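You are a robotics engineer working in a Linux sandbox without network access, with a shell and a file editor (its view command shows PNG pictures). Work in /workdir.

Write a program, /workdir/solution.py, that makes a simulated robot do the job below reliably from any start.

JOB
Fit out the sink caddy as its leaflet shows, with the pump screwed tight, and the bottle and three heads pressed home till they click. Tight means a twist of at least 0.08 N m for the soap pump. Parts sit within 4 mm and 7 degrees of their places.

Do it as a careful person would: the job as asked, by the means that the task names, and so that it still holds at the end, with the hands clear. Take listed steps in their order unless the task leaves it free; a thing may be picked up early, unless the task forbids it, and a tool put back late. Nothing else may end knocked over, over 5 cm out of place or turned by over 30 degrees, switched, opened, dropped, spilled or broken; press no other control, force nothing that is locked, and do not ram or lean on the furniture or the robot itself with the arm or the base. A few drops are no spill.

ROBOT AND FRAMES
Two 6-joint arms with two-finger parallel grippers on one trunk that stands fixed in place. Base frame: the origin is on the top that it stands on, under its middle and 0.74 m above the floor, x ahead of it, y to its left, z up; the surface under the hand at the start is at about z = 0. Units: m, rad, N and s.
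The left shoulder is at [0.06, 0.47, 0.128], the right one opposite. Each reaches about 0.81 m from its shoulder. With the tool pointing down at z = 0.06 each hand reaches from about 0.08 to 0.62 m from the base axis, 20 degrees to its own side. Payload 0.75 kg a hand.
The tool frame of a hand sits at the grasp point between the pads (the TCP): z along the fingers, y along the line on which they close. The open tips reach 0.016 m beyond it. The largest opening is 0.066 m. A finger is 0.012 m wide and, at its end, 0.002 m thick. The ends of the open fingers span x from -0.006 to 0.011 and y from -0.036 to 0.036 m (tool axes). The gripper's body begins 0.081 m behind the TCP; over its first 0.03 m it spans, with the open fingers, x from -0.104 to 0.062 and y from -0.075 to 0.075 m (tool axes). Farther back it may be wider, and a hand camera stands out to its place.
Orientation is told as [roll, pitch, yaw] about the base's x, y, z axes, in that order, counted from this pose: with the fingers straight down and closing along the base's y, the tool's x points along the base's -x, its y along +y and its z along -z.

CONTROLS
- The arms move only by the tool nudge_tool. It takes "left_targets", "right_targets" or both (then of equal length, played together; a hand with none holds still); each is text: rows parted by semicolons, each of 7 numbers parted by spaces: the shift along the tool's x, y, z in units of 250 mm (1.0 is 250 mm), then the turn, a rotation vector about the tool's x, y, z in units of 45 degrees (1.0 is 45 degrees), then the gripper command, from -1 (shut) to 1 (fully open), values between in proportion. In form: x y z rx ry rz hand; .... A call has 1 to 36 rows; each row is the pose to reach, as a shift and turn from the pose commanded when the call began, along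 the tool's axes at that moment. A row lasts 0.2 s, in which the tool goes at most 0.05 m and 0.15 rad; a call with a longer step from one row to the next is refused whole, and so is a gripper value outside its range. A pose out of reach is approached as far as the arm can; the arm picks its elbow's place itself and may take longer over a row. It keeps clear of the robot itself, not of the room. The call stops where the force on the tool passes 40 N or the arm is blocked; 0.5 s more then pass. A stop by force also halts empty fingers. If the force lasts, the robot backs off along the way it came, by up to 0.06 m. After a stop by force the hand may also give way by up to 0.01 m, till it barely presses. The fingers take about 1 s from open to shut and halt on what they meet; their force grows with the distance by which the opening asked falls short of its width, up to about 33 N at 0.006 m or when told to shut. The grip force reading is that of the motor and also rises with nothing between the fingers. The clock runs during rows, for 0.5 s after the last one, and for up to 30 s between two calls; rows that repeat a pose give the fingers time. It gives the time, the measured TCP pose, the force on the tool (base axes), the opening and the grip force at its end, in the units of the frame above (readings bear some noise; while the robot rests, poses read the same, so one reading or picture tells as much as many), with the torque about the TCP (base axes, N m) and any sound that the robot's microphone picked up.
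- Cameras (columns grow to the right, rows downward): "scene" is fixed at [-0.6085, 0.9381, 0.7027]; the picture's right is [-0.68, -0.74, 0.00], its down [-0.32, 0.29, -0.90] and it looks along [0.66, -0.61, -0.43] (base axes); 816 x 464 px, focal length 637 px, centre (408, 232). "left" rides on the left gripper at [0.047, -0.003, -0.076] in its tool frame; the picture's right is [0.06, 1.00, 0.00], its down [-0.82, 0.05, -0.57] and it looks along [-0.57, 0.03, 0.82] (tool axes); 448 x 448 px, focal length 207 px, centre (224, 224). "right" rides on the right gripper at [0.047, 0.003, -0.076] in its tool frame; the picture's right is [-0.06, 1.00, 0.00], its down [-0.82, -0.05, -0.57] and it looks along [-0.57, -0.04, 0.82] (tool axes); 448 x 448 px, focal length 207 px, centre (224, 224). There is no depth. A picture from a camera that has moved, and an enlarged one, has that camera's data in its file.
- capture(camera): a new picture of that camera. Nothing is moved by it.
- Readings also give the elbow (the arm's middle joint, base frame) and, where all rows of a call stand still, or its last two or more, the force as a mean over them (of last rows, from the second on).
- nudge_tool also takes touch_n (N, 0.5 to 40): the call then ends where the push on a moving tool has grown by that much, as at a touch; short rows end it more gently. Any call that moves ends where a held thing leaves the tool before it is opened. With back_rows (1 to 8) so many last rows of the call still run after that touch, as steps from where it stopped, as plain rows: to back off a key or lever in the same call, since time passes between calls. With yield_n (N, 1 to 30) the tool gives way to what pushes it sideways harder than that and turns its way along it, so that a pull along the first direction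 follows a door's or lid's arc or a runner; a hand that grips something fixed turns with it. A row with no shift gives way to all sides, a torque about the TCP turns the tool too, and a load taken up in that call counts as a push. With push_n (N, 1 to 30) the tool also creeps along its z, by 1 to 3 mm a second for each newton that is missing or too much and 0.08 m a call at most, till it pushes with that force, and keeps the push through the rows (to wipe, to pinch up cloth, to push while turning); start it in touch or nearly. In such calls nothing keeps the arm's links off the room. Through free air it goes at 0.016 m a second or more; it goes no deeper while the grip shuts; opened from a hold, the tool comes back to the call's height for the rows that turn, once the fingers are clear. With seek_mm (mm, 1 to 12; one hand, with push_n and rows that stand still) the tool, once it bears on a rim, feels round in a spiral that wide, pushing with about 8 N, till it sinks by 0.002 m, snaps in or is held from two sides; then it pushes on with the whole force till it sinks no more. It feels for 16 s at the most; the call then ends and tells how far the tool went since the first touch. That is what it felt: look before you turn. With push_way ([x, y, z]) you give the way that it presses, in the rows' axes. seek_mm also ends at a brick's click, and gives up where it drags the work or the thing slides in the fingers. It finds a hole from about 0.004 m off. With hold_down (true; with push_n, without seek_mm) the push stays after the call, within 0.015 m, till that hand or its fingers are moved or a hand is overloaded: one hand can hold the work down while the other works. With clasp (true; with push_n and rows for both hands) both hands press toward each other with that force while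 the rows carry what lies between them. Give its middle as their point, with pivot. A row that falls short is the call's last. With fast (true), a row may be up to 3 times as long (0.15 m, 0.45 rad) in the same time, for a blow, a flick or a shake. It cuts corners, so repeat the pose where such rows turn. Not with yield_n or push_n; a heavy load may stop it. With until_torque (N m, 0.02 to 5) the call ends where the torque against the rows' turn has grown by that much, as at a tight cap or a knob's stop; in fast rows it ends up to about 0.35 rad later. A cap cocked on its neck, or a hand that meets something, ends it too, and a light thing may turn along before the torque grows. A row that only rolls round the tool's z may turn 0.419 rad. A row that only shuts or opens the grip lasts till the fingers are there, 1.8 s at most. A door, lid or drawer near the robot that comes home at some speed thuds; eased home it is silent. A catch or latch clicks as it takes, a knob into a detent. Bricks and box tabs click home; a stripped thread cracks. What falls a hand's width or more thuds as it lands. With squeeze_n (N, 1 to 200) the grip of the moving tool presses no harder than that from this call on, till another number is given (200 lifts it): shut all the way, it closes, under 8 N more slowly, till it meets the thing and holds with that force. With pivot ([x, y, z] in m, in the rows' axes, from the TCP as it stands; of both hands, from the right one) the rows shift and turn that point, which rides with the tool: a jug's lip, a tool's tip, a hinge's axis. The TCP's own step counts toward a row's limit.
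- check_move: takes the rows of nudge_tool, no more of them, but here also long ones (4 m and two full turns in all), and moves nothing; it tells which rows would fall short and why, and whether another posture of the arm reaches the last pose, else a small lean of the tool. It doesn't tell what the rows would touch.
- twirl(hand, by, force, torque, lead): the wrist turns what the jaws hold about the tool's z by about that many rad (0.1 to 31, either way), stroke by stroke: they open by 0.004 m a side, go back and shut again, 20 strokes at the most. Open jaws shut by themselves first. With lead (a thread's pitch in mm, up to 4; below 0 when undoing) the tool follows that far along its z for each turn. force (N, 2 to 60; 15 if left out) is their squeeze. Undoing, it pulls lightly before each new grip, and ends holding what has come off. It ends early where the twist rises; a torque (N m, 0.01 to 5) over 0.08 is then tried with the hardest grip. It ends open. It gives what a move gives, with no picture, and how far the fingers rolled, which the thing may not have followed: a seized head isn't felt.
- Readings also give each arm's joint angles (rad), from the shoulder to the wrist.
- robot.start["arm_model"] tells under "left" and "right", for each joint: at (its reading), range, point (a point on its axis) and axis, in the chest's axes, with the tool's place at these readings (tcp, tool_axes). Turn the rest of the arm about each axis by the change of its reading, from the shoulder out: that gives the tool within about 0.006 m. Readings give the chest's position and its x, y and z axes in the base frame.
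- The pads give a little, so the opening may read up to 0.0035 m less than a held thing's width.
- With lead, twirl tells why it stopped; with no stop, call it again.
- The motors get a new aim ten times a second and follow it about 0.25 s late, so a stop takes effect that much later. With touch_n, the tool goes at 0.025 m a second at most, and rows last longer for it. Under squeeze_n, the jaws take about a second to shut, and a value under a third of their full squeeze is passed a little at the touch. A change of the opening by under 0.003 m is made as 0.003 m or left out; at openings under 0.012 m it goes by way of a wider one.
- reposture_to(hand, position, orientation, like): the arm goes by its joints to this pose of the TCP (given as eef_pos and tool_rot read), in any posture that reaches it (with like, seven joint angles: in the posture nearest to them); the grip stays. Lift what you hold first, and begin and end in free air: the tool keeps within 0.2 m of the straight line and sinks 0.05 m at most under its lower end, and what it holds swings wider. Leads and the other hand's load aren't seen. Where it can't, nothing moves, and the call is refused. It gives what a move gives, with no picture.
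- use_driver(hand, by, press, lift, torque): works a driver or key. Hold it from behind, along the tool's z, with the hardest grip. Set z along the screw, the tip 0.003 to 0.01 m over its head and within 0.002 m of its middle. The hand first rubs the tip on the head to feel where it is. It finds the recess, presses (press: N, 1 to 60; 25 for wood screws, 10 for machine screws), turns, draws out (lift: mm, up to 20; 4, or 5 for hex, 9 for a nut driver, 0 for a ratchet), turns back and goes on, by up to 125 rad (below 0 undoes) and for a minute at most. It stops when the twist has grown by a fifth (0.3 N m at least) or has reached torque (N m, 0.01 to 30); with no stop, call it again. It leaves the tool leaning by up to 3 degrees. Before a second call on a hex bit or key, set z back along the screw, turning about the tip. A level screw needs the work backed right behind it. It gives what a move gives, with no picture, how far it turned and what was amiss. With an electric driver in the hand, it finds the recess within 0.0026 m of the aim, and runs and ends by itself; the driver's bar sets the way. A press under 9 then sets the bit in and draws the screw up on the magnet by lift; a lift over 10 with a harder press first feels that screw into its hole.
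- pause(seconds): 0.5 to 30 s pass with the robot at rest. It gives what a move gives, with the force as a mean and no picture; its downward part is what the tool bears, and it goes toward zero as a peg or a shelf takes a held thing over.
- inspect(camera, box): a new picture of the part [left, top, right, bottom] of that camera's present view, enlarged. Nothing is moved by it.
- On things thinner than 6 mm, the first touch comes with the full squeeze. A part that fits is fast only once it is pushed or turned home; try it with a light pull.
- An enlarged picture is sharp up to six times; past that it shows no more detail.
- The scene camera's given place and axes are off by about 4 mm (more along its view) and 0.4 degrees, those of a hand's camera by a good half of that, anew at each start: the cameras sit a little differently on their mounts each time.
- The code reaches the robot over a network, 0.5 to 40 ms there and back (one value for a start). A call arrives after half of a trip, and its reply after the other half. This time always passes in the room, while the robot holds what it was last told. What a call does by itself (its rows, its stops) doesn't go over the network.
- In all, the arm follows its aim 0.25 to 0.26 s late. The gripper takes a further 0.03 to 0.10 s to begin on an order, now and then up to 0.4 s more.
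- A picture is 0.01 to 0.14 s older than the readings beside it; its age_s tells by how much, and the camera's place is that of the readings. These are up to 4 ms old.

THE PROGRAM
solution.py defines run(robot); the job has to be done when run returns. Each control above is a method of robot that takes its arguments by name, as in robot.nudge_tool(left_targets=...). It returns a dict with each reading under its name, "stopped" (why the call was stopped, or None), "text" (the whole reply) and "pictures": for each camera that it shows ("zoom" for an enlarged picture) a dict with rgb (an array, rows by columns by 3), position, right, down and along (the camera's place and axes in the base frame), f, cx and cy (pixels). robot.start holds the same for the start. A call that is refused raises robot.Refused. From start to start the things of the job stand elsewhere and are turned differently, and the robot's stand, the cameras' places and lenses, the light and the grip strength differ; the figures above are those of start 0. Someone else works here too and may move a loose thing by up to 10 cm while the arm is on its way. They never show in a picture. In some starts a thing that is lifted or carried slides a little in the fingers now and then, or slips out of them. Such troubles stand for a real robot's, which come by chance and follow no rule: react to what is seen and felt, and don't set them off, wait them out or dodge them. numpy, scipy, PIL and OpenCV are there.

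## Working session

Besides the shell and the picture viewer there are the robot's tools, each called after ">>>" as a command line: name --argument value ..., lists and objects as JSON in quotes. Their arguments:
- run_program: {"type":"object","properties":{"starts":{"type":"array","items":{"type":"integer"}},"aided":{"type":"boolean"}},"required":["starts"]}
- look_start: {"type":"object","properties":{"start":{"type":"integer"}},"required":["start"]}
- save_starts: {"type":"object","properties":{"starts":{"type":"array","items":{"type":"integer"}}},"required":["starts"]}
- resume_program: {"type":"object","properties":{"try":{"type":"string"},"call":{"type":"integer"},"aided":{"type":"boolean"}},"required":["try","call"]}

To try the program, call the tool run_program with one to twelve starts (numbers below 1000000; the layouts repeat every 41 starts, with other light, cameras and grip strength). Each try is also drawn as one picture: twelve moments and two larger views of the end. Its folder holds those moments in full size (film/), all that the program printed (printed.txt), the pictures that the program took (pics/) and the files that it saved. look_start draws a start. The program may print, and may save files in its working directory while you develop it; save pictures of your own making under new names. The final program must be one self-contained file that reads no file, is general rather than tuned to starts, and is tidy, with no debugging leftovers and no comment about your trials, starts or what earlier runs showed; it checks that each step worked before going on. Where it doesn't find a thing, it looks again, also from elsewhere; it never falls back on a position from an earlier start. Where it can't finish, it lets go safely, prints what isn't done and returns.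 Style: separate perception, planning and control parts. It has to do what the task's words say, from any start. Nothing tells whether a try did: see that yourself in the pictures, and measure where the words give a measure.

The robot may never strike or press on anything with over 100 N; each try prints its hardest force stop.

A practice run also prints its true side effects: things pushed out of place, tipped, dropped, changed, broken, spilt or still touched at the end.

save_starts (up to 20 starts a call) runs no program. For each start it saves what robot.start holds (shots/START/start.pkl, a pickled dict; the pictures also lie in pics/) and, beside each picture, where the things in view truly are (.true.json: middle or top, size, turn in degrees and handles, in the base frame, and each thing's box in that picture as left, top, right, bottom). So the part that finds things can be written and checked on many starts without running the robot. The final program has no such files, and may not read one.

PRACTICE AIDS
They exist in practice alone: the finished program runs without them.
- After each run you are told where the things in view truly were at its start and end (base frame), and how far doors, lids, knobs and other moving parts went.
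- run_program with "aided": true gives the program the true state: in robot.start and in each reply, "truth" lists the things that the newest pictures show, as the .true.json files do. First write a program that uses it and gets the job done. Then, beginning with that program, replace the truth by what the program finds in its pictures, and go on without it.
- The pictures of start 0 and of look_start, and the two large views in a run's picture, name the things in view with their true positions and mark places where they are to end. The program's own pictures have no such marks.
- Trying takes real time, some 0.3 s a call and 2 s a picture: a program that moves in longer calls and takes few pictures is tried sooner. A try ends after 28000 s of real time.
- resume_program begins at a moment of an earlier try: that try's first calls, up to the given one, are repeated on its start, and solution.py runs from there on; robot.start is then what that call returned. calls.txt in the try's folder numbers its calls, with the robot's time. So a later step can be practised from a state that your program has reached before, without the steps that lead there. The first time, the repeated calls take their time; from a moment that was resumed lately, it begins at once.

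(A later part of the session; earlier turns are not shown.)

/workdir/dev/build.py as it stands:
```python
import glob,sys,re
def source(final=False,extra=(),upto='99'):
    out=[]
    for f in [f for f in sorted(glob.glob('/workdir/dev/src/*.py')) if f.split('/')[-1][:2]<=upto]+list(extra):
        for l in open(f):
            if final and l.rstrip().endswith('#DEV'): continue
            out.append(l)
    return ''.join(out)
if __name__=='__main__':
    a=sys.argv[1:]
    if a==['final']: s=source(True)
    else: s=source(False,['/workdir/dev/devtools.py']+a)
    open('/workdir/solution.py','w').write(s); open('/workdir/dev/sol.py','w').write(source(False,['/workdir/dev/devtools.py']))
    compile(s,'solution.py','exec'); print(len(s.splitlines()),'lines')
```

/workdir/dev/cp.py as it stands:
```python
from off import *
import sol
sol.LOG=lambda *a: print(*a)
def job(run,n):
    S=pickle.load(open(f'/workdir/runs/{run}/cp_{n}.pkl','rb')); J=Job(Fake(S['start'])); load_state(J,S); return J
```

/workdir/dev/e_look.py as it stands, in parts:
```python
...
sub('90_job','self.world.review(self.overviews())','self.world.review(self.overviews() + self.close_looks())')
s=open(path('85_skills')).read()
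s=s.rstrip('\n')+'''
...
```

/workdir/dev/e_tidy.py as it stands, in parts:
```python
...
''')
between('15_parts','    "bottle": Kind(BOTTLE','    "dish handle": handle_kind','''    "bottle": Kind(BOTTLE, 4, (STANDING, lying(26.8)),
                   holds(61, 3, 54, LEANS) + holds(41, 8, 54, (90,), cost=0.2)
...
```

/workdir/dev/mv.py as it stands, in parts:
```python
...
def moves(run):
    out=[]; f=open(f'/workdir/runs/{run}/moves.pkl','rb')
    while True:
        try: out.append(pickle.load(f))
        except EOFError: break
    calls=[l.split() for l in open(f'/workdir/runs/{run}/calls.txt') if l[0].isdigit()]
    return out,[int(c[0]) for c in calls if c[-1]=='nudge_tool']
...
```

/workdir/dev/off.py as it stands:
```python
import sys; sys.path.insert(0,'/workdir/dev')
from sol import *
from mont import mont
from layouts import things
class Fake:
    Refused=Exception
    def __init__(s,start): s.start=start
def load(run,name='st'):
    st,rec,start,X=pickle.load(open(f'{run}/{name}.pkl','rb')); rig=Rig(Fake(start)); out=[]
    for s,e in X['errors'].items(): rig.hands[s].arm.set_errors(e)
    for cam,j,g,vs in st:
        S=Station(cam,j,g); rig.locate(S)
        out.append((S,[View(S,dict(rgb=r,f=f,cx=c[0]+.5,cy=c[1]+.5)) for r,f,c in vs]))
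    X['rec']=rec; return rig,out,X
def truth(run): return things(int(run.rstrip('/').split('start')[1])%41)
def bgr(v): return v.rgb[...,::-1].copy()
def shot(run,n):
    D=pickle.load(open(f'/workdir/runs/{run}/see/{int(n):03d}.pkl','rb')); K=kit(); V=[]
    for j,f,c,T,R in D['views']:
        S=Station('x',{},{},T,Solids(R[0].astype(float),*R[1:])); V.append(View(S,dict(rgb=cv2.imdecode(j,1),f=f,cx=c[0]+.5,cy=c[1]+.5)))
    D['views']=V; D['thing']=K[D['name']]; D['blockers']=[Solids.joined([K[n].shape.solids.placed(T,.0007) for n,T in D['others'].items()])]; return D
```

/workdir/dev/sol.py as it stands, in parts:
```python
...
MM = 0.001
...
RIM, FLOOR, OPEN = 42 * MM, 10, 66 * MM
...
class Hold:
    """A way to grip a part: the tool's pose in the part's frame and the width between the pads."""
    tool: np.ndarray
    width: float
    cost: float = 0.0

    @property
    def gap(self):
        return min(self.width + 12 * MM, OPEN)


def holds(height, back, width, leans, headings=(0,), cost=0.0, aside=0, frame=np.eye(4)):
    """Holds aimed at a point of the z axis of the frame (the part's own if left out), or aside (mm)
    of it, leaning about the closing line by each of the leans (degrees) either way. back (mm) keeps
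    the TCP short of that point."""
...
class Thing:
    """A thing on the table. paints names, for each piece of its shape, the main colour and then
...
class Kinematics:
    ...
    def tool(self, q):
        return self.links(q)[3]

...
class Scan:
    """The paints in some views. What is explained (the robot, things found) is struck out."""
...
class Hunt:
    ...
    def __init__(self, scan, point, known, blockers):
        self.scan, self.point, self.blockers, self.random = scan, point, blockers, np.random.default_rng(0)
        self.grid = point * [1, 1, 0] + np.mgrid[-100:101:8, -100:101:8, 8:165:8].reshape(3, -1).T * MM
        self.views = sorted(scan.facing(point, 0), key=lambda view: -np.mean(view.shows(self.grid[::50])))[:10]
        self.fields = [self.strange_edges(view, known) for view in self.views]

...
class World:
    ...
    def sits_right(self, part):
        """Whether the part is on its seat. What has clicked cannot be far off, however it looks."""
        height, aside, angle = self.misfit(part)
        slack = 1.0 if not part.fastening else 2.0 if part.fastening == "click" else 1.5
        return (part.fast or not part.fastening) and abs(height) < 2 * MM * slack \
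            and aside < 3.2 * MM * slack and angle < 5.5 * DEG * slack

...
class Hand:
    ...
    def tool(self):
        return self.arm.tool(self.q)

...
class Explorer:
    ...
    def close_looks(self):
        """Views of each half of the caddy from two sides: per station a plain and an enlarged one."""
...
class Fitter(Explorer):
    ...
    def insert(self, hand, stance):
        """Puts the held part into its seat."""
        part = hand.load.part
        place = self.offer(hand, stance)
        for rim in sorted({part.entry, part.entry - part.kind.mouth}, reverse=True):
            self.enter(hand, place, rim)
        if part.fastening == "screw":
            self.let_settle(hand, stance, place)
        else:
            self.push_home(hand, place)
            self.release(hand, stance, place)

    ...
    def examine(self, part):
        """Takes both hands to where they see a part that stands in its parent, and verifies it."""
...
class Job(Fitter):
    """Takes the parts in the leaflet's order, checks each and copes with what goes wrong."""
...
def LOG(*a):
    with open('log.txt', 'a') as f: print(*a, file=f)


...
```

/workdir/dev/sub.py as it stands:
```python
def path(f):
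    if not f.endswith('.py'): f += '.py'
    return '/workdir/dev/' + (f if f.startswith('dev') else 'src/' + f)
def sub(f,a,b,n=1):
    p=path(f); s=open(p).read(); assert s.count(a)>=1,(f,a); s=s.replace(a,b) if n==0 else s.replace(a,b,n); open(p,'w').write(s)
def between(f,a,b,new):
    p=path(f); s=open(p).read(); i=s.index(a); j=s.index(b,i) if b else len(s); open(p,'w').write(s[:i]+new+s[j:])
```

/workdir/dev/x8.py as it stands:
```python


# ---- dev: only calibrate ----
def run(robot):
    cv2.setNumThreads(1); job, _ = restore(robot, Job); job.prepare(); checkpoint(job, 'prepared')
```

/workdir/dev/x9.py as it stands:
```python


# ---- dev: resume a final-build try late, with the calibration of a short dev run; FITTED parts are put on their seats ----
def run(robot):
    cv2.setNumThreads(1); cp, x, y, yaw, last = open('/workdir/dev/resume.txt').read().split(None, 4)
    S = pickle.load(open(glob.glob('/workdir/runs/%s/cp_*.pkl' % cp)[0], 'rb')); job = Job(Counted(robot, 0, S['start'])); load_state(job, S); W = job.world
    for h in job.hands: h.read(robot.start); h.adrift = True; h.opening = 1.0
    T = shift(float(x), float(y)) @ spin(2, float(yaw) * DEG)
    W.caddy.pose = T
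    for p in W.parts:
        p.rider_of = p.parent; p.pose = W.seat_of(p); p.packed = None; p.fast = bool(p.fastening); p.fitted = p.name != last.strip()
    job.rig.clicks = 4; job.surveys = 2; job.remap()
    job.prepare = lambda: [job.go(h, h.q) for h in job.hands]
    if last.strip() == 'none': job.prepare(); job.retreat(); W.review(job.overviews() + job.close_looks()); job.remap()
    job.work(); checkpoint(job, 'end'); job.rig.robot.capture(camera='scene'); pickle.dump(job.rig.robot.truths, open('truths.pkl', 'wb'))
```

```bash
cd /workdir && grep -v 'confirm leaflet\|confirm block\|confirm caddy' runs/074_start217/log.txt | cut -c1-110 | awk '/bear/{b++; if(b%4) next} {print}' | head -60
```

```text
CHECKPOINT red pad 2 t 1632.6 cpu 0
  [1] caddy sup 0.86 seen 1421 moved [-0.3  4.6 -0. ] mm [-0.   0.   0.4] deg
  [2] caddy sup 0.89 seen 1800 moved [ 0.3  0.2 -0.6] mm [0.  0.2 0. ] deg
  [3] red pad sup 0.86 seen 767 moved [ 0.7  0.4 -0.2] mm [-1.9  1.4 -1.5] deg
   misfit [26.39  5.23 22.58]
   route red pad seat 2.37
   pick right lean 34 up 0.0 cost 0.67 [440.46 -17.75 116.41]
  [4] red pad sup 0.96 seen 150 moved [-0.4 -0.3 -0.2] mm [ 1.9 -1.6  5.8] deg
   call 14 check_move None {'every row is in reach': ''}
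  [5] red pad sup 1.00 seen 154 moved [ 0.5 -0.2 -0.7] mm [ 0.2 -0.8 -0.5] deg
   eased in [ 0.17 -0.49 -0.25] [-2.4 -2.6 -0.2]
   grasp gap 0.0365
  [6] red pad in the hand sup 0.93 seen 120 moved [0.1 1.6 0. ] mm [0.4 0.  0.2] deg
CHECKPOINT picked 29 t 1671.5 cpu 2
   route red pad seat 1.7
   seat right lean 12 up 0.0 cost 1.7 [440.22   2.73  93.78]
  [7] red pad in the hand sup 0.98 seen 120 moved [-0.   0.2  0.1] mm [-0.1 -0.1  0.6] deg
  [8] caddy sup 0.88 seen 1400 moved [-0.1  0.7 -0. ] mm [-0.  0. -0.] deg
  [9] caddy sup 0.90 seen 2304 moved [-0.   0.1 -0.3] mm [-0.1  0.   0. ] deg
  [10] red pad sup 0.90 seen 709 moved [ 0.1  0.1 -0.3] mm [ 0.  -0.   0.1] deg
   at 4.0 [-1.72  0.1  59.37] [-3.5 -3.6 -1.6]
   at 0.0 [-0.47 -0.11 57.47] [-4.4 -4.4 -0.7]
   at -3.0 [ 1.02  0.5  53.58] [-2.2 -2.5 -0.7]
   bear 2.2 [ 0.67 -1.13 48.7 ] [-2.5 -3.3 -1. ] 0.0365
   bear 2.1 [ 1.15 -0.1  42.87] [-2.9 -3.3 -0.8] 0.0365
   bear 5.5 [-0.3  -1.49 41.61] [-1.2 -1.6 -0.8] 0.0365
   bear 3.0 [ 1.65  0.55 38.85] [-3.8 -2.9 -1.1] 0.0365
   bear 4.5 [ 0.84  0.04 33.03] [ 0.8  0.8 -0.2] 0.0365
   bear 2.3 [ 1.34  0.72 39.28] [-3.4 -4.8 -1. ] 0.0365
   bear 5.0 [-0.62 -1.26 32.66] [2.  2.6 1.1] 0.0365
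   bear 4.3 [-1.55  0.02 31.38] [2.4 4.3 0.7] 0.0365
   bear 4.0 [-0.74  0.26 31.39] [3.8 3.3 1.2] 0.0365
   bear 2.0 [ 1.48  1.84 33.02] [0.5 1.7 0.8] 0.0365
   bear 5.4 [ 5.59 -5.16 27.29] [3.7 1.7 2.2] 0.0365
   bear 7.6 [-1.31 -0.81 28.67] [-1.2 -0.6  0.9] 0.0351
   bear 6.6 [ 3.68 -4.74 21.1 ] [ 0.2 -0.5  2.1] 0.0353
   bear 4.5 [-0.91 -0.3  19.65] [-2.4 -3.  -0.6] 0.0351
   bear 5.7 [ 2.35 -1.47 15.81] [-1.  -1.4  0.4] 0.0351
   bear 6.0 [-2.6  -0.51  8.81] [-2.9 -1.1 -0.3] 0.0351
   bear 7.8 [ 1.01 -3.59  3.13] [-1.9 -3.6  2.3] 0.0353
   bear 5.5 [ 0.9  -1.64 -2.26] [-1.8 -2.4 -1.9] 0.0351
  [11] snap down
  [12] caddy sup 0.88 seen 1483 moved [ 0.3 -0.4 -0. ] mm [0. 0. 0.] deg
  [13] caddy sup 0.91 seen 2083 moved [-0.   0.3 -0.2] mm [-0.1  0.1  0. ] deg
  [14] red pad sup 0.91 seen 624 moved [ 0.3 -0.2 -0.3] mm [-0.4 -0.4  0.7] deg
   misfit [-0.35  1.9   4.07]
CHECKPOINT released 134 t 1942.4 cpu 4
   review first divider 0.86 [-1.15 -0.73  0.43]
   review second divider 0.79 [-0.86 -0.9  -1.05]
   review bottle 0.99 [ 0.58  1.87 -0.55]
   review pump 0.87 [-0.17 -0.12 -0.43]
   review pump head 0.79 [ 1.08  1.37 -0.69]
   review dish handle 0.73 [-0.08  3.25  0.72]
   review cup handle 0.98 [ 0.04 -0.47 -1.1 ]
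   review dish head 0.8 [0.35 0.49 0.3 ]
   review cup head 0.84 [1.49 0.55 0.52]
   review blue pad 0.74 [ 0.37  1.28 -1.24]
   review yellow pad 0.87 [-1.61  1.4   0.04]
   review red pad 0.82 [-1.14  1.65 -0.14]
CHECKPOINT end 218 t 2044.7 cpu 9
```

```bash
cd /workdir/dev && cat > t71.py <<'E'
from cp import *
J=job('074_start217',29); h=J.rig.hands['right']; f=open('/workdir/runs/074_start217/moves.pkl','rb'); M=[]
try:
    while 1: M.append(pickle.load(f))
except EOFError: pass
M=[m for m in M if m[0]=='right' and m[6]]
print(len(M),'crook',h.arm.crook, 'q',M[-30][2].round(2))
for m in M[-62:-44]:
    side,aim,q,(sag,lag),tau,F,_=m
    print(((q-aim-sag)*1e3).round(0),'lag',(lag*1e3).round(0)[:3],'elbow %.3f'%(q[2]-h.arm.crook),(h.arm.tool(q)[:3,3]*1e3).round(1),(h.arm.tool(aim+sag)[:3,3]*1e3).round(1))
E
python3 t71.py
```

```text
89 crook 0.19593504951677254 q [0.84 0.91 0.51 0.14 1.57 2.42]
[-1. -4. -7. -1.  7.  4.] lag [ 2. 16.  8.] elbow 0.316 [438.3   1.9 130.3] [437.8   3.  125.9]
[ 0. -6. -5. -3.  7.  0.] lag [ 2. 16.  8.] elbow 0.319 [437.4   1.6 128.9] [437.5   2.3 123.7]
[ 0. -6.  6. -3. -6. -1.] lag [ 2. 16.  8.] elbow 0.329 [438.5   2.7 125.7] [437.8   2.7 123.5]
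[ -2.  -3. -13.  -3.   9.   2.] lag [ 2. 16.  8.] elbow 0.308 [439.2   2.6 129.1] [437.6   3.7 123.3]
[ 0. -2. -7. -3.  6.  1.] lag [ 2. 16.  8.] elbow 0.316 [437.    2.4 126.9] [436.7   2.8 124. ]
[-1. -4.  4. -5. -3.  0.] lag [ 2. 16.  8.] elbow 0.326 [438.8   2.4 125. ] [437.3   3.5 123.8]
[ -2.   1. -31.  -5.  20.   4.] lag [ 2. 16.  8.] elbow 0.290 [438.8   3.1 131.9] [437.    4.1 123.6]
[  1.   7. -12.  -4.  11.   1.] lag [ 2. 16.  8.] elbow 0.310 [436.    2.3 127.2] [436.    2.8 127.8]
[-2. -7. -7. -0.  6.  1.] lag [ 2. 16.  8.] elbow 0.313 [438.3   3.7 127. ] [437.5   4.5 121. ]
[ -2.   1. -25.   0.  15.   2.] lag [ 2. 16.  8.] elbow 0.297 [438.6   2.4 130.8] [437.1   2.8 123.6]
[-1.  1. -5. -1.  1.  0.] lag [ 2. 16.  8.] elbow 0.319 [437.6   1.9 125.3] [436.6   2.  124.6]
[-3. -3.  2. -0. -5.  1.] lag [ 2. 16.  8.] elbow 0.322 [439.    3.6 125.3] [437.1   4.1 124.1]
[-2. -5.  3. -3. -5. -1.] lag [ 2. 16.  8.] elbow 0.325 [438.4   2.2 123.4] [436.7   2.9 121.4]
[ -1.  -2. -20.  -1.  15.   2.] lag [ 2. 16.  8.] elbow 0.301 [437.5   3.3 128.5] [436.6   3.9 121.2]
[-0. -1.  0.  1. -2.  1.] lag [ 2. 16.  8.] elbow 0.323 [436.8   2.9 124.1] [436.6   2.5 123.6]
[ -3.   1. -17.  -2.  12.   2.] lag [ 2. 16.  8.] elbow 0.303 [439.1   2.6 127.9] [437.6   3.7 123.2]
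[-1.  2. -8.  1.  2. -1.] lag [ 2. 16.  8.] elbow 0.314 [437.7   3.2 125.7] [436.8   2.8 124.3]
[ -1.   1. -13.  -3.  13.   2.] lag [ 2. 16.  8.] elbow 0.307 [437.8   1.9 127.3] [437.2   3.2 124.1]
```

```bash
cd /workdir && cat > dev/e_rim.py <<'E'
import sys,re; sys.path.insert(0,'dev')
from sub import *
sub('15_parts','''    @property
    def depth(self):''','''    @property
    def rims(self):
        """The heights above its seat at which it has to pass an opening, from the top down."""
        last = RIM - FLOOR * MM if self.kind.soft else self.entry - self.kind.mouth
        return sorted({self.entry, last}, reverse=True)

    @property
    def depth(self):''')
sub('85_skills','for rim in sorted({part.entry, part.entry - part.kind.mouth}, reverse=True):','for rim in part.rims:')
sub('42_hunt','''        self.scan, self.point, self.blockers, self.random = scan, point, blockers, np.random.default_rng(0)
''','''        self.point, self.blockers, self.random = point, blockers, np.random.default_rng(0)
''')
sub('42_hunt','''        self.fields = [''','''        self.scan = Scan(self.views)
        self.fields = [''')
E
python3 dev/e_rim.py
cat > dev/x10.py <<'E'
_run9 = run
def run(robot):
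    work = Job.work
    def test(job):
        for p in job.world.parts:
            LOG('EXAMINE', p.name)
            try: job.examine(p); LOG('   sits', job.world.sits_right(p))
            except Trouble as t: LOG('   FAILED', t)
        work(job)
    Job.work = test; _run9(robot)
E
echo "072_start222 0.295 0.066 98 none" > dev/resume.txt; python3 dev/build.py dev/x9.py dev/x10.py
```

```text
3230 lines
```

>>> resume_program --try "071_start222" --call 1023 --aided true

```text
start 222: the program ran to its end; ended at 1853 s after 190 calls; force stops 0; side effects: none; picture: runs/075_start222/film.png
truly, at the start (base frame, m): sink caddy middle [0.296, 0.065, 0.021], turned 98.0 degrees; caddy divider middle [0.31, 0.445, 0.032], turned -90.0 degrees; caddy divider middle [0.31, 0.4, 0.032], turned -90.0 degrees; washing-up pad middle [0.118, 0.258, 0.013], turned -53.0 degrees; washing-up pad middle [0.32, 0.538, 0.013], turned -125.0 degrees; washing-up pad middle [0.148, 0.09, 0.013], turned -11.0 degrees; dish brush handle middle [0.331, -0.126, 0.054], turned -70.0 degrees; cup brush handle middle [0.178, -0.263, 0.064], turned -113.0 degrees; dish soap bottle middle [0.184, -0.142, 0.027], turned 169.0 degrees; soap pump middle [0.317, 0.289, 0.017], turned 154.0 degrees; pump head middle [0.133, -0.052, 0.011], turned -15.0 degrees; dish brush head middle [0.065, -0.213, 0.022], turned 88.0 degrees; cup brush head middle [0.365, -0.221, 0.02], turned 70.0 degrees; caddy leaflet middle [0.5, 0.171, 0.133], turned -88.0 degrees; packing block middle [0.31, 0.4, 0.034], turned -90.0 degrees
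truly, at the end (base frame, m): sink caddy middle [0.295, 0.066, 0.021], turned 98.0 degrees; caddy divider middle [0.295, 0.061, 0.038], turned 98.0 degrees; caddy divider middle [0.3, 0.026, 0.038], turned -82.0 degrees; washing-up pad middle [0.305, 0.008, 0.053], turned 99.0 degrees; washing-up pad middle [0.298, 0.046, 0.053], turned 98.0 degrees; washing-up pad middle [0.293, 0.079, 0.053], turned 96.0 degrees; dish brush handle middle [0.287, 0.127, 0.064], turned -33.0 degrees; cup brush handle middle [0.279, 0.183, 0.074], turned 57.0 degrees; dish soap bottle middle [0.311, -0.047, 0.058], turned -172.0 degrees; soap pump middle [0.311, -0.047, 0.083], turned 158.0 degrees; pump head middle [0.309, -0.034, 0.133], turned 98.0 degrees; dish brush head middle [0.286, 0.127, 0.127], turned -65.0 degrees; cup brush head middle [0.279, 0.183, 0.155], turned -97.0 degrees; packing block middle [0.31, 0.4, 0.034], turned -90.0 degrees; caddy leaflet middle [0.5, 0.171, 0.133], turned -88.0 degrees
All parts are fitted.
```

```bash
cd /workdir && grep 'review\|EXAM\|FAIL\|sits\|misfit\|TROUB' runs/075_start222/log.txt | cut -c1-90 | tr '\n' ' ' | sed 's/EXAMINE/\n&/g;s/review/\n&/g'
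```

```text
   
review first divider 0.92 [-0.34 -0.85 -0.51]    
review second divider 0.86 [-0.79 -0.44 -0.46]    
review bottle 0.88 [-0.54 -0.63 -0.77]    
review pump 0.9 [ 1.26 -0.86 -1.2 ]    
review pump head 0.9 [-0.12 -0.31 -0.73]    
review dish handle 0.95 [-0.26  0.86 -0.1 ]    
review cup handle 0.97 [ 0.22  1.22 -0.31]    
review dish head 0.84 [-0.03  0.05  0.2 ]    
review cup head 0.88 [0.49 1.06 0.92]    
review blue pad 0.83 [ 0.9  -0.47 -1.05]    
review yellow pad 0.95 [-0.21  1.33 -0.4 ]    
review red pad 0.77 [ 1.08 -3.04 -0.89] 
EXAMINE first divider    misfit [0.51 0.61 0.95]    sits True 
EXAMINE second divider    misfit [0.44 0.95 0.34]    sits True 
EXAMINE bottle    misfit [-0.5   0.8   0.77]    sits True 
EXAMINE pump    misfit [-0.55  0.04  1.28]    sits True 
EXAMINE pump head    misfit [0.35 0.3  0.73]    sits True 
EXAMINE dish handle    misfit [-0.15  0.27  0.33]    sits True 
EXAMINE cup handle    misfit [-0.46  0.83  0.32]    sits True 
EXAMINE dish head    misfit [-0.07  0.32  0.36]    sits True 
EXAMINE cup head    misfit [1.65 0.26 0.55]    sits True 
EXAMINE blue pad    misfit [-0.19  2.26  1.28]    sits True 
EXAMINE yellow pad    misfit [-0.07  1.47  2.07]    sits True 
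EXAMINE red pad    misfit [-0.49  0.58  2.97]    sits True 
```

```bash
cd /workdir && : > dev/resume.txt && rm -rf dev/src_ctx13 && cp -r dev/src dev/src_ctx13
python3 dev/build.py final && python3 dev/lint.py && python3 dev/build.py
```

```text
3035 lines
long: []
attrs never read set()
3205 lines
```

>>> run_program --starts '[217,223,224,225,226,227,228,230]' --aided true

```text
start 217: the program ran to its end; ended at 1685 s after 1163 calls; force stops 0; side effects: none; picture: runs/076_start217/film.png
truly, at the start (base frame, m): sink caddy middle [0.441, -0.013, 0.021], turned 88.0 degrees; caddy divider middle [0.41, 0.295, 0.032], turned -90.0 degrees; caddy divider middle [0.41, 0.25, 0.032], turned -90.0 degrees; washing-up pad middle [0.31, 0.206, 0.013], turned -68.0 degrees; washing-up pad middle [0.314, 0.416, 0.013], turned 80.0 degrees; washing-up pad middle [0.326, 0.05, 0.013], turned -179.0 degrees; dish brush handle middle [0.452, -0.251, 0.054], turned -93.0 degrees; cup brush handle middle [0.517, -0.326, 0.064], turned -104.0 degrees; dish soap bottle middle [0.171, -0.008, 0.027], turned -25.0 degrees; soap pump middle [0.237, 0.149, 0.017], turned 82.0 degrees; pump head middle [0.375, -0.234, 0.011], turned 28.0 degrees; dish brush head middle [0.14, -0.249, 0.022], turned -112.0 degrees; cup brush head middle [0.324, -0.137, 0.02], turned 18.0 degrees; packing block middle [0.41, 0.25, 0.034], turned -90.0 degrees; caddy leaflet middle [0.618, -0.048, 0.133], turned -91.0 degrees
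truly, at the end (base frame, m): sink caddy middle [0.44, -0.014, 0.021], turned 88.0 degrees; caddy divider middle [0.441, -0.019, 0.038], turned -92.0 degrees; caddy divider middle [0.438, -0.054, 0.038], turned -92.0 degrees; washing-up pad middle [0.436, -0.073, 0.053], turned 87.0 degrees; washing-up pad middle [0.439, -0.035, 0.053], turned 89.0 degrees; washing-up pad middle [0.44, -0.001, 0.053], turned -89.0 degrees; dish brush handle middle [0.443, 0.048, 0.064], turned -35.0 degrees; cup brush handle middle [0.445, 0.104, 0.074], turned -137.0 degrees; dish soap bottle middle [0.437, -0.127, 0.058], turned 179.0 degrees; soap pump middle [0.437, -0.127, 0.083], turned 148.0 degrees; pump head middle [0.437, -0.114, 0.133], turned 89.0 degrees; dish brush head middle [0.443, 0.048, 0.127], turned 83.0 degrees; cup brush head middle [0.445, 0.103, 0.155], turned -137.0 degrees; packing block middle [0.409, 0.252, 0.034], turned -90.0 degrees
All parts are fitted.
snap pop snap pop snap pop snap snap snap snap

start 223: the program ran to its end; ended at 1681 s after 1201 calls; force stops 0; side effects: none; picture: runs/076_start223/film.png
truly, at the start (base frame, m): sink caddy middle [0.335, -0.086, 0.021], turned -91.0 degrees; caddy divider middle [0.458, 0.261, 0.032], turned -95.0 degrees; caddy divider middle [0.454, 0.216, 0.032], turned -95.0 degrees; washing-up pad middle [0.398, 0.403, 0.013], turned 2.0 degrees; washing-up pad middle [0.185, 0.246, 0.013], turned -119.0 degrees; washing-up pad middle [0.327, 0.293, 0.013], turned 151.0 degrees; dish brush handle middle [0.308, -0.311, 0.054], turned -74.0 degrees; cup brush handle middle [0.364, -0.434, 0.064], turned -68.0 degrees; dish soap bottle middle [0.457, 0.068, 0.027],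 turned 76.0 degrees; soap pump middle [0.215, 0.128, 0.017], turned -20.0 degrees; pump head middle [0.238, -0.021, 0.011], turned 60.0 degrees; dish brush head middle [0.445, -0.191, 0.022], turned -152.0 degrees; cup brush head middle [0.357, -0.506, 0.02], turned -60.0 degrees; packing block middle [0.454, 0.216, 0.034], turned -95.0 degrees; caddy leaflet middle [0.619, -0.062, 0.133], turned -90.0 degrees
truly, at the end (base frame, m): sink caddy middle [0.334, -0.085, 0.021], turned -90.0 degrees; caddy divider middle [0.333, -0.08, 0.038], turned -90.0 degrees; caddy divider middle [0.333, -0.046, 0.038], turned -90.0 degrees; washing-up pad middle [0.333, -0.029, 0.053], turned 89.0 degrees; washing-up pad middle [0.332, -0.063, 0.053], turned -90.0 degrees; washing-up pad middle [0.334, -0.099, 0.053], turned -90.0 degrees; dish brush handle middle [0.334, -0.147, 0.064], turned -46.0 degrees; cup brush handle middle [0.334, -0.203, 0.074], turned -105.0 degrees; dish soap bottle middle [0.335, 0.028, 0.058], turned 179.0 degrees; soap pump middle [0.335, 0.028, 0.083], turned 123.0 degrees; pump head middle [0.335, 0.015, 0.133], turned -91.0 degrees; dish brush head middle [0.334, -0.147, 0.127], turned -38.0 degrees; cup brush head middle [0.333, -0.204, 0.155], turned 160.0 degrees; packing block middle [0.454, 0.218, 0.034], turned -95.0 degrees
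Trying again: the arm fell short of a pose.
Trying again: stopped in row 20 (right hand): the held thing left the tool; the commanded pose is now the measured one.
All parts are fitted.
snap pop snap snap snap snap

start 224: the program ran to its end; ended at 1733 s after 1168 calls; force stops 0; side effects: none; picture: runs/076_start224/film.png
truly, at the start (base frame, m): sink caddy middle [0.382, -0.029, 0.021], turned -75.0 degrees; caddy divider middle [0.482, 0.293, 0.032], turned -105.0 degrees; caddy divider middle [0.47, 0.25, 0.032], turned -105.0 degrees; washing-up pad middle [0.225, 0.436, 0.013], turned 66.0 degrees; washing-up pad middle [0.164, 0.271, 0.013], turned -22.0 degrees; washing-up pad middle [0.299, 0.19, 0.013], turned -154.0 degrees; dish brush handle middle [0.387, -0.24, 0.054], turned -87.0 degrees; cup brush handle middle [0.375, -0.375, 0.064], turned -100.0 degrees; dish soap bottle middle [0.133, 0.134, 0.027], turned -105.0 degrees; soap pump middle [0.358, 0.352, 0.017], turned 66.0 degrees; pump head middle [0.237, -0.253, 0.011], turned -134.0 degrees; dish brush head middle [0.209, -0.167, 0.022], turned -140.0 degrees; cup brush head middle [0.148, -0.015, 0.02], turned -13.0 degrees; caddy leaflet middle [0.614, -0.105, 0.133], turned -88.0 degrees; packing block middle [0.47, 0.25, 0.034], turned -105.0 degrees
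truly, at the end (base frame, m): sink caddy middle [0.381, -0.029, 0.021], turned -75.0 degrees; caddy divider middle [0.38, -0.025, 0.038], turned -75.0 degrees; caddy divider middle [0.371, 0.009, 0.038], turned -75.0 degrees; washing-up pad middle [0.366, 0.026, 0.053], turned 101.0 degrees; washing-up pad middle [0.376, -0.008, 0.053], turned 104.0 degrees; washing-up pad middle [0.385, -0.043, 0.053], turned -76.0 degrees; dish brush handle middle [0.398, -0.089, 0.064], turned -176.0 degrees; cup brush handle middle [0.413, -0.142, 0.074], turned 166.0 degrees; dish soap bottle middle [0.352, 0.08, 0.058], turned -165.0 degrees; soap pump middle [0.352, 0.08, 0.083], turned 126.0 degrees; pump head middle [0.355, 0.067, 0.133], turned -75.0 degrees; dish brush head middle [0.398, -0.089, 0.127], turned -113.0 degrees; cup brush head middle [0.413, -0.142, 0.155], turned -80.0 degrees; packing block middle [0.468, 0.249, 0.034], turned -105.0 degrees
Trying again: stopped in row 13 (right hand): the held thing left the tool; the commanded pose is now the measured one.
All parts are fitted.
snap pop snap pop snap snap snap snap

start 225: the program ran to its end; ended at 1645 s after 1153 calls; force stops 0; side effects: none; picture: runs/076_start225/film.png
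truly, at the start (base frame, m): sink caddy middle [0.266, -0.151, 0.021], turned -176.0 degrees; caddy divider middle [0.314, 0.232, 0.032], turned -72.0 degrees; caddy divider middle [0.327, 0.19, 0.032], turned -72.0 degrees; washing-up pad middle [0.378, 0.37, 0.013], turned 21.0 degrees; washing-up pad middle [0.323, -0.023, 0.013], turned -46.0 degrees; washing-up pad middle [0.588, 0.28, 0.013], turned -49.0 degrees; dish brush handle middle [0.313, -0.309, 0.054], turned -83.0 degrees; cup brush handle middle [0.465, -0.397, 0.064], turned -115.0 degrees; dish soap bottle middle [0.111, 0.286, 0.027], turned -172.0 degrees; soap pump middle [0.058, 0.14, 0.017], turned -71.0 degrees; pump head middle [0.261, 0.072, 0.011], turned -172.0 degrees; dish brush head middle [0.249, -0.315, 0.022], turned 70.0 degrees; cup brush head middle [0.157, -0.273, 0.02], turned -87.0 degrees; packing block middle [0.327, 0.19, 0.034], turned -72.0 degrees; caddy leaflet middle [0.608, -0.092, 0.133], turned -92.0 degrees
truly, at the end (base frame, m): sink caddy middle [0.265, -0.146, 0.021], turned -174.0 degrees; caddy divider middle [0.269, -0.145, 0.038], turned 6.0 degrees; caddy divider middle [0.305, -0.142, 0.038], turned -174.0 degrees; washing-up pad middle [0.322, -0.14, 0.053], turned 7.0 degrees; washing-up pad middle [0.285, -0.144, 0.053], turned -174.0 degrees; washing-up pad middle [0.252, -0.146, 0.053], turned -173.0 degrees; dish brush handle middle [0.204, -0.153, 0.064], turned 57.0 degrees; cup brush handle middle [0.147, -0.157, 0.074], turned 144.0 degrees; dish soap bottle middle [0.377, -0.135, 0.058], turned -174.0 degrees; soap pump middle [0.377, -0.135, 0.083], turned 122.0 degrees; pump head middle [0.364, -0.137, 0.134], turned -173.0 degrees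; dish brush head middle [0.204, -0.153, 0.127], turned 45.0 degrees; cup brush head middle [0.147, -0.157, 0.155], turned -10.0 degrees; packing block middle [0.327, 0.191, 0.034], turned -72.0 degrees
Trying again: stopped in row 12 (left hand): the held thing left the tool; the commanded pose is now the measured one.
All parts are fitted.
snap pop snap pop snap snap snap snap

start 226: the program ran to its end; ended at 1613 s after 1148 calls; force stops 0; side effects: none; picture: runs/076_start226/film.png
truly, at the start (base frame, m): sink caddy middle [0.289, 0.086, 0.021], turned -91.0 degrees; caddy divider middle [0.353, 0.399, 0.032], turned -76.0 degrees; caddy divider middle [0.364, 0.355, 0.032], turned -76.0 degrees; washing-up pad middle [0.403, 0.196, 0.013], turned 143.0 degrees; washing-up pad middle [0.237, 0.349, 0.013], turned -41.0 degrees; washing-up pad middle [0.401, 0.07, 0.013], turned 33.0 degrees; dish brush handle middle [0.333, -0.141, 0.054], turned -104.0 degrees; cup brush handle middle [0.418, -0.301, 0.064], turned -65.0 degrees; dish soap bottle middle [0.186, 0.149, 0.027], turned -107.0 degrees; soap pump middle [0.012, 0.136, 0.017], turned 108.0 degrees; pump head middle [0.088, 0.053, 0.011], turned -49.0 degrees; dish brush head middle [0.12, -0.049, 0.022], turned 155.0 degrees; cup brush head middle [0.229, -0.131, 0.02], turned -21.0 degrees; caddy leaflet middle [0.56, 0.082, 0.133], turned -92.0 degrees; packing block middle [0.364, 0.355, 0.034], turned -76.0 degrees
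truly, at the end (base frame, m): sink caddy middle [0.289, 0.086, 0.021], turned -91.0 degrees; caddy divider middle [0.289, 0.091, 0.038], turned -91.0 degrees; caddy divider middle [0.29, 0.126, 0.038], turned -91.0 degrees; washing-up pad middle [0.29, 0.144, 0.053], turned -90.0 degrees; washing-up pad middle [0.289, 0.108, 0.053], turned 89.0 degrees; washing-up pad middle [0.289, 0.072, 0.053], turned 89.0 degrees; dish brush handle middle [0.288, 0.025, 0.064], turned -48.0 degrees; cup brush handle middle [0.288, -0.031, 0.074], turned 39.0 degrees; dish soap bottle middle [0.29, 0.199, 0.058], turned -1.0 degrees; soap pump middle [0.29, 0.199, 0.083], turned -157.0 degrees; pump head middle [0.29, 0.186, 0.134], turned -91.0 degrees; dish brush head middle [0.288, 0.024, 0.127], turned 164.0 degrees; cup brush head middle [0.288, -0.031, 0.155], turned -136.0 degrees; packing block middle [0.364, 0.355, 0.034], turned -76.0 degrees
Trying again: the bottle is not where it was expected.
All parts are fitted.
snap pop snap snap snap snap

start 227: the program ran to its end; ended at 1502 s after 1052 calls; force stops 0; side effects: none; picture: runs/076_start227/film.png
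truly, at the start (base frame, m): sink caddy middle [0.34, -0.1, 0.021], turned -90.0 degrees; caddy divider middle [0.444, 0.228, 0.032], turned -104.0 degrees; caddy divider middle [0.433, 0.184, 0.032], turned -104.0 degrees; washing-up pad middle [0.459, 0.353, 0.013], turned -35.0 degrees; washing-up pad middle [0.242, 0.228, 0.013], turned 85.0 degrees; washing-up pad middle [0.453, 0.015, 0.013], turned 113.0 degrees; dish brush handle middle [0.432, -0.335, 0.054], turned -63.0 degrees; cup brush handle middle [0.513, -0.398, 0.064], turned -96.0 degrees; dish soap bottle middle [0.116, -0.064, 0.027], turned -16.0 degrees; soap pump middle [0.223, -0.117, 0.017], turned -106.0 degrees; pump head middle [0.204, 0.08, 0.011], turned 145.0 degrees; dish brush head middle [0.54, -0.52, 0.022], turned -18.0 degrees; cup brush head middle [0.364, -0.391, 0.02], turned 143.0 degrees; packing block middle [0.433, 0.184, 0.034], turned -104.0 degrees; caddy leaflet middle [0.619, -0.142, 0.133], turned -90.0 degrees
truly, at the end (base frame, m): sink caddy middle [0.339, -0.099, 0.021], turned -90.0 degrees; caddy divider middle [0.338, -0.094, 0.038], turned -90.0 degrees; caddy divider middle [0.338, -0.059, 0.038], turned -90.0 degrees; washing-up pad middle [0.337, -0.044, 0.053], turned 90.0 degrees; washing-up pad middle [0.337, -0.079, 0.053], turned -90.0 degrees; washing-up pad middle [0.339, -0.113, 0.053], turned 90.0 degrees; dish brush handle middle [0.339, -0.162, 0.064], turned 34.0 degrees; cup brush handle middle [0.339, -0.216, 0.074], turned 55.0 degrees; dish soap bottle middle [0.339, 0.014, 0.058], turned 179.0 degrees; soap pump middle [0.339, 0.014, 0.083], turned -179.0 degrees; pump head middle [0.339, 0.001, 0.133], turned -90.0 degrees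; dish brush head middle [0.339, -0.162, 0.127], turned -46.0 degrees; cup brush head middle [0.339, -0.216, 0.155], turned -119.0 degrees; packing block middle [0.432, 0.186, 0.034], turned -103.0 degrees
Trying again: the blue pad does not sit right yet.
All parts are fitted.
snap pop snap snap snap snap

start 228: the program ran to its end; ended at 1963 s after 1445 calls; force stops 0; side effects: none; picture: runs/076_start228/film.png
truly, at the start (base frame, m): sink caddy middle [0.419, -0.032, 0.021], turned 97.0 degrees; caddy divider middle [0.341, 0.382, 0.032], turned -55.0 degrees; caddy divider middle [0.367, 0.345, 0.032], turned -55.0 degrees; washing-up pad middle [0.212, 0.182, 0.013], turned -41.0 degrees; washing-up pad middle [0.14, -0.003, 0.013], turned -10.0 degrees; washing-up pad middle [0.254, -0.046, 0.013], turned -66.0 degrees; dish brush handle middle [0.292, -0.249, 0.054], turned -102.0 degrees; cup brush handle middle [0.342, -0.276, 0.064], turned -121.0 degrees; dish soap bottle middle [0.201, 0.355, 0.027], turned -44.0 degrees; soap pump middle [0.552, 0.366, 0.017], turned 68.0 degrees; pump head middle [0.442, -0.346, 0.011], turned 23.0 degrees; dish brush head middle [0.521, -0.288, 0.022], turned -170.0 degrees; cup brush head middle [0.404, -0.276, 0.02], turned -96.0 degrees; packing block middle [0.367, 0.345, 0.034], turned -55.0 degrees; caddy leaflet middle [0.615, 0.005, 0.133], turned -93.0 degrees
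truly, at the end (base frame, m): sink caddy middle [0.417, -0.031, 0.021], turned 97.0 degrees; caddy divider middle [0.419, -0.036, 0.038], turned 97.0 degrees; caddy divider middle [0.422, -0.071, 0.038], turned 97.0 degrees; washing-up pad middle [0.424, -0.088, 0.053], turned -84.0 degrees; washing-up pad middle [0.42, -0.052, 0.053], turned 96.0 degrees; washing-up pad middle [0.416, -0.019, 0.053], turned -80.0 degrees; dish brush handle middle [0.411, 0.03, 0.064], turned -76.0 degrees; cup brush handle middle [0.404, 0.085, 0.074], turned -96.0 degrees; dish soap bottle middle [0.431, -0.144, 0.058], turned -83.0 degrees; soap pump middle [0.431, -0.144, 0.083], turned 139.0 degrees; pump head middle [0.429, -0.13, 0.133], turned 97.0 degrees; dish brush head middle [0.41, 0.03, 0.127], turned -112.0 degrees; cup brush head middle [0.403, 0.085, 0.155], turned -67.0 degrees; packing block middle [0.366, 0.345, 0.034], turned -55.0 degrees
Trying again: the bottle is not where it was expected.
Trying again: the bottle does not go in.
Trying again: the bottle does not go in.
Trying again: the bottle is not where it was expected.
All parts are fitted.
snap pop snap snap snap snap

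start 230: the program ran to its end; ended at 1627 s after 1162 calls; force stops 0; side effects: none; picture: runs/076_start230/film.png
truly, at the start (base frame, m): sink caddy middle [0.361, 0.007, 0.021], turned 86.0 degrees; caddy divider middle [0.436, 0.406, 0.032], turned -109.0 degrees; caddy divider middle [0.421, 0.363, 0.032], turned -109.0 degrees; washing-up pad middle [0.263, 0.367, 0.013], turned -130.0 degrees; washing-up pad middle [0.41, 0.229, 0.013], turned -171.0 degrees; washing-up pad middle [0.175, 0.24, 0.013], turned -166.0 degrees; dish brush handle middle [0.243, -0.172, 0.054], turned -125.0 degrees; cup brush handle middle [0.394, -0.228, 0.064], turned -82.0 degrees; dish soap bottle middle [-0.004, 0.258, 0.027], turned 169.0 degrees; soap pump middle [0.135, 0.101, 0.017], turned 130.0 degrees; pump head middle [0.245, -0.051, 0.011], turned 43.0 degrees; dish brush head middle [0.139, -0.079, 0.022], turned -39.0 degrees; cup brush head middle [0.173, -0.348, 0.02], turned 163.0 degrees; packing block middle [0.421, 0.363, 0.034], turned -109.0 degrees; caddy leaflet middle [0.561, -0.042, 0.133], turned -92.0 degrees
truly, at the end (base frame, m): sink caddy middle [0.36, 0.007, 0.021], turned 86.0 degrees; caddy divider middle [0.359, 0.002, 0.038], turned -94.0 degrees; caddy divider middle [0.357, -0.033, 0.038], turned -94.0 degrees; washing-up pad middle [0.357, -0.049, 0.053], turned 86.0 degrees; washing-up pad middle [0.358, -0.015, 0.053], turned 86.0 degrees; washing-up pad middle [0.361, 0.02, 0.053], turned 87.0 degrees; dish brush handle middle [0.364, 0.069, 0.064], turned -162.0 degrees; cup brush handle middle [0.368, 0.126, 0.074], turned -105.0 degrees; dish soap bottle middle [0.352, -0.106, 0.058],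 turned 87.0 degrees; soap pump middle [0.352, -0.106, 0.083], turned -111.0 degrees; pump head middle [0.353, -0.093, 0.133], turned 86.0 degrees; dish brush head middle [0.364, 0.069, 0.127], turned 165.0 degrees; cup brush head middle [0.368, 0.126, 0.155], turned -93.0 degrees; packing block middle [0.421, 0.362, 0.034], turned -110.0 degrees
Trying again: the second divider does not sit right yet.
Trying again: stopped in row 9 (left hand): the held thing left the tool; the commanded pose is now the measured one.
All parts are fitted.
snap pop snap snap, pop snap snap snap
```

```bash
cd /workdir; python3 dev/ev.py 76 | grep -v 'Trying\|All parts' | cut -c1-220; for r in 223 228; do echo == $r; grep -B7 'TROUBLE' runs/076_start$r/log.txt | cut -c1-210 | head -34; done
```

```text
== 076_start217 END 1163 1685.0 cpu 91
   worst 2.9 mm 3 deg; []
== 076_start223 END 1201 1680.7 cpu 92
   worst 2.0 mm 1 deg; []
== 076_start224 END 1168 1733.0 cpu 90
   worst 1.8 mm 4 deg; []
== 076_start225 END 1153 1645.2 cpu 93
   worst 1.9 mm 1 deg; []
== 076_start226 END 1148 1613.1 cpu 94
   worst 1.5 mm 1 deg; []
== 076_start227 END 1052 1502.5 cpu 89
   worst 2.8 mm 1 deg; []
== 076_start228 END 1445 1963.1 cpu 131
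   worst 1.8 mm 3 deg; []
== 076_start230 END 1162 1626.5 cpu 95
   worst 1.4 mm 1 deg; []
== 223
   turn 0.3 [338.47  26.01 113.5 ] [ 0.3 -0.1  2.2] 0.03
   turn 0.3 [338.67  25.82 113.41] [-0.1  0.3  4.2] 0.01
   turn 0.3 [338.85  25.64 113.21] [ 0.7 -2.2  6. ] 0.05
   turn 0.3 [339.06  25.42 113.02] [ 1.7 -1.6  5.7] 0.09
   turn 0.3 [339.05  25.1  112.83] [ 1.5 -1.3  8.2] 0.19
   turn 0.3 [337.43  25.42 112.12] [-1.7  1.4  8.3] 0.39
   call 463 nudge_tool None {'left hand out of reach, approached as far as the arm can': "row 1 (row 1: the arm can't take that pose from this posture; short by 0.0 m and 0.052 rad)"}
TROUBLE 463 the arm fell short of a pose 
--
   eased in [1.96 0.37 1.06] [ 0.5  0.9 -1.7]
   grasp gap 0.0382
  [110] cup head in the hand sup 0.89 seen 210 moved [-0.2  0.1  0.4] mm [-0.1 -0.1  0.2] deg
CHECKPOINT picked 730 t 1044.8 cpu 67
   route cup head seat 0.44
   seat right lean 42 up 0.0 cost 0.44 [ 333.71 -207.26  165.08]
   call 731 nudge_tool stopped in row 20 (right hand): the held thing left the tool; the commanded pose is now the measured one {'stopped in row 20 (right hand)': 'the held thing left the tool; the commanded po
TROUBLE 731 stopped in row 20 (right hand): the held thing left the tool; the commanded pose is now the measured one 
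== 228
   table left lean 0 up 0.0 cost 0.3 [ 77.48 118.    29.8 ]
  [28] bottle in the hand sup 0.98 seen 268 moved [ 0.2 -0.  -0.1] mm [-0.2 -0.3 -0.1] deg
   set down [-1.4  1.3 10.2]
  [29] bottle sup 0.74 seen 312 moved [-0.1 -0.4  0. ] mm [0.  0.  0.1] deg
   route bottle seat 0.82
   pick right lean 48 up 0.0 cost 0.33 [113.09  96.97  28.82]
  [30] bottle sup 0.53 seen 382 moved [-3.7  2.4  0. ] mm [-0.  -0.  -0.1] deg
TROUBLE 304 the bottle is not where it was expected 
--
   at -3.0 [ 0.6  -0.27 28.41] [0.2 0.5 0.3]
   bear 2.0 [-0.03 -0.65 25.32] [ 2.   1.4 -1. ] 0.0533
   bear 2.0 [-0.26 -0.71 16.95] [0.8 0.2 0.3] 0.0533
   bear 2.0 [-0.42 -0.63 13.97] [1.4 0.2 0.2] 0.0533
   bear 2.0 [-0.32  0.4  13.7 ] [2.8 1.3 5. ] 0.0533
   bear 3.5 [-0.12  0.54 13.65] [-1.3  0.1  8.7] 0.0533
   bear 5.0 [ 0.1   0.61 13.61] [ 0.5 -0.2  8.5] 0.0533
TROUBLE 419 the bottle does not go in 
--
   at -3.0 [-1.75 -0.24 29.28] [0.7 0.  0.4]
   bear 2.0 [-1.57 -1.11 25.47] [-0.1  0.4 -0.7] 0.0533
   bear 2.0 [-1.77 -1.22 16.7 ] [ 0.2 -0.4 -0.1] 0.0533
   bear 2.0 [-1.4  -0.92 14.07] [-0.3  0.4  3.4] 0.0533
   bear 2.0 [-0.85 -0.34 13.89] [ 0.4 -1.6  3.6] 0.0533
   bear 3.5 [-0.37 -0.17 13.55] [-2.7 -1.  11.5] 0.0533
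   bear 5.0 [-0.48 -0.3  13.41] [-1.  -0.5 11.3] 0.0533
TROUBLE 493 the bottle does not go in 
CHECKPOINT bottle 493 t 679.7 cpu 48
   route bottle table 1.38
   table right lean 42 up 0.0 cost 0.14 [ 240.   -347.99   63.23]
  [42] bottle in the hand sup 0.81 seen 296 moved [ 0.1 -0.2  0. ] mm [-0.1 -0.4  0.2] deg
   set down [-3.5  2.6 34.7]
  [43] bottle sup 0.43 seen 486 moved [-2.8  2.9  0. ] mm [ -0.   0. -10.] deg
TROUBLE 503 the bottle is not where it was expected 
```

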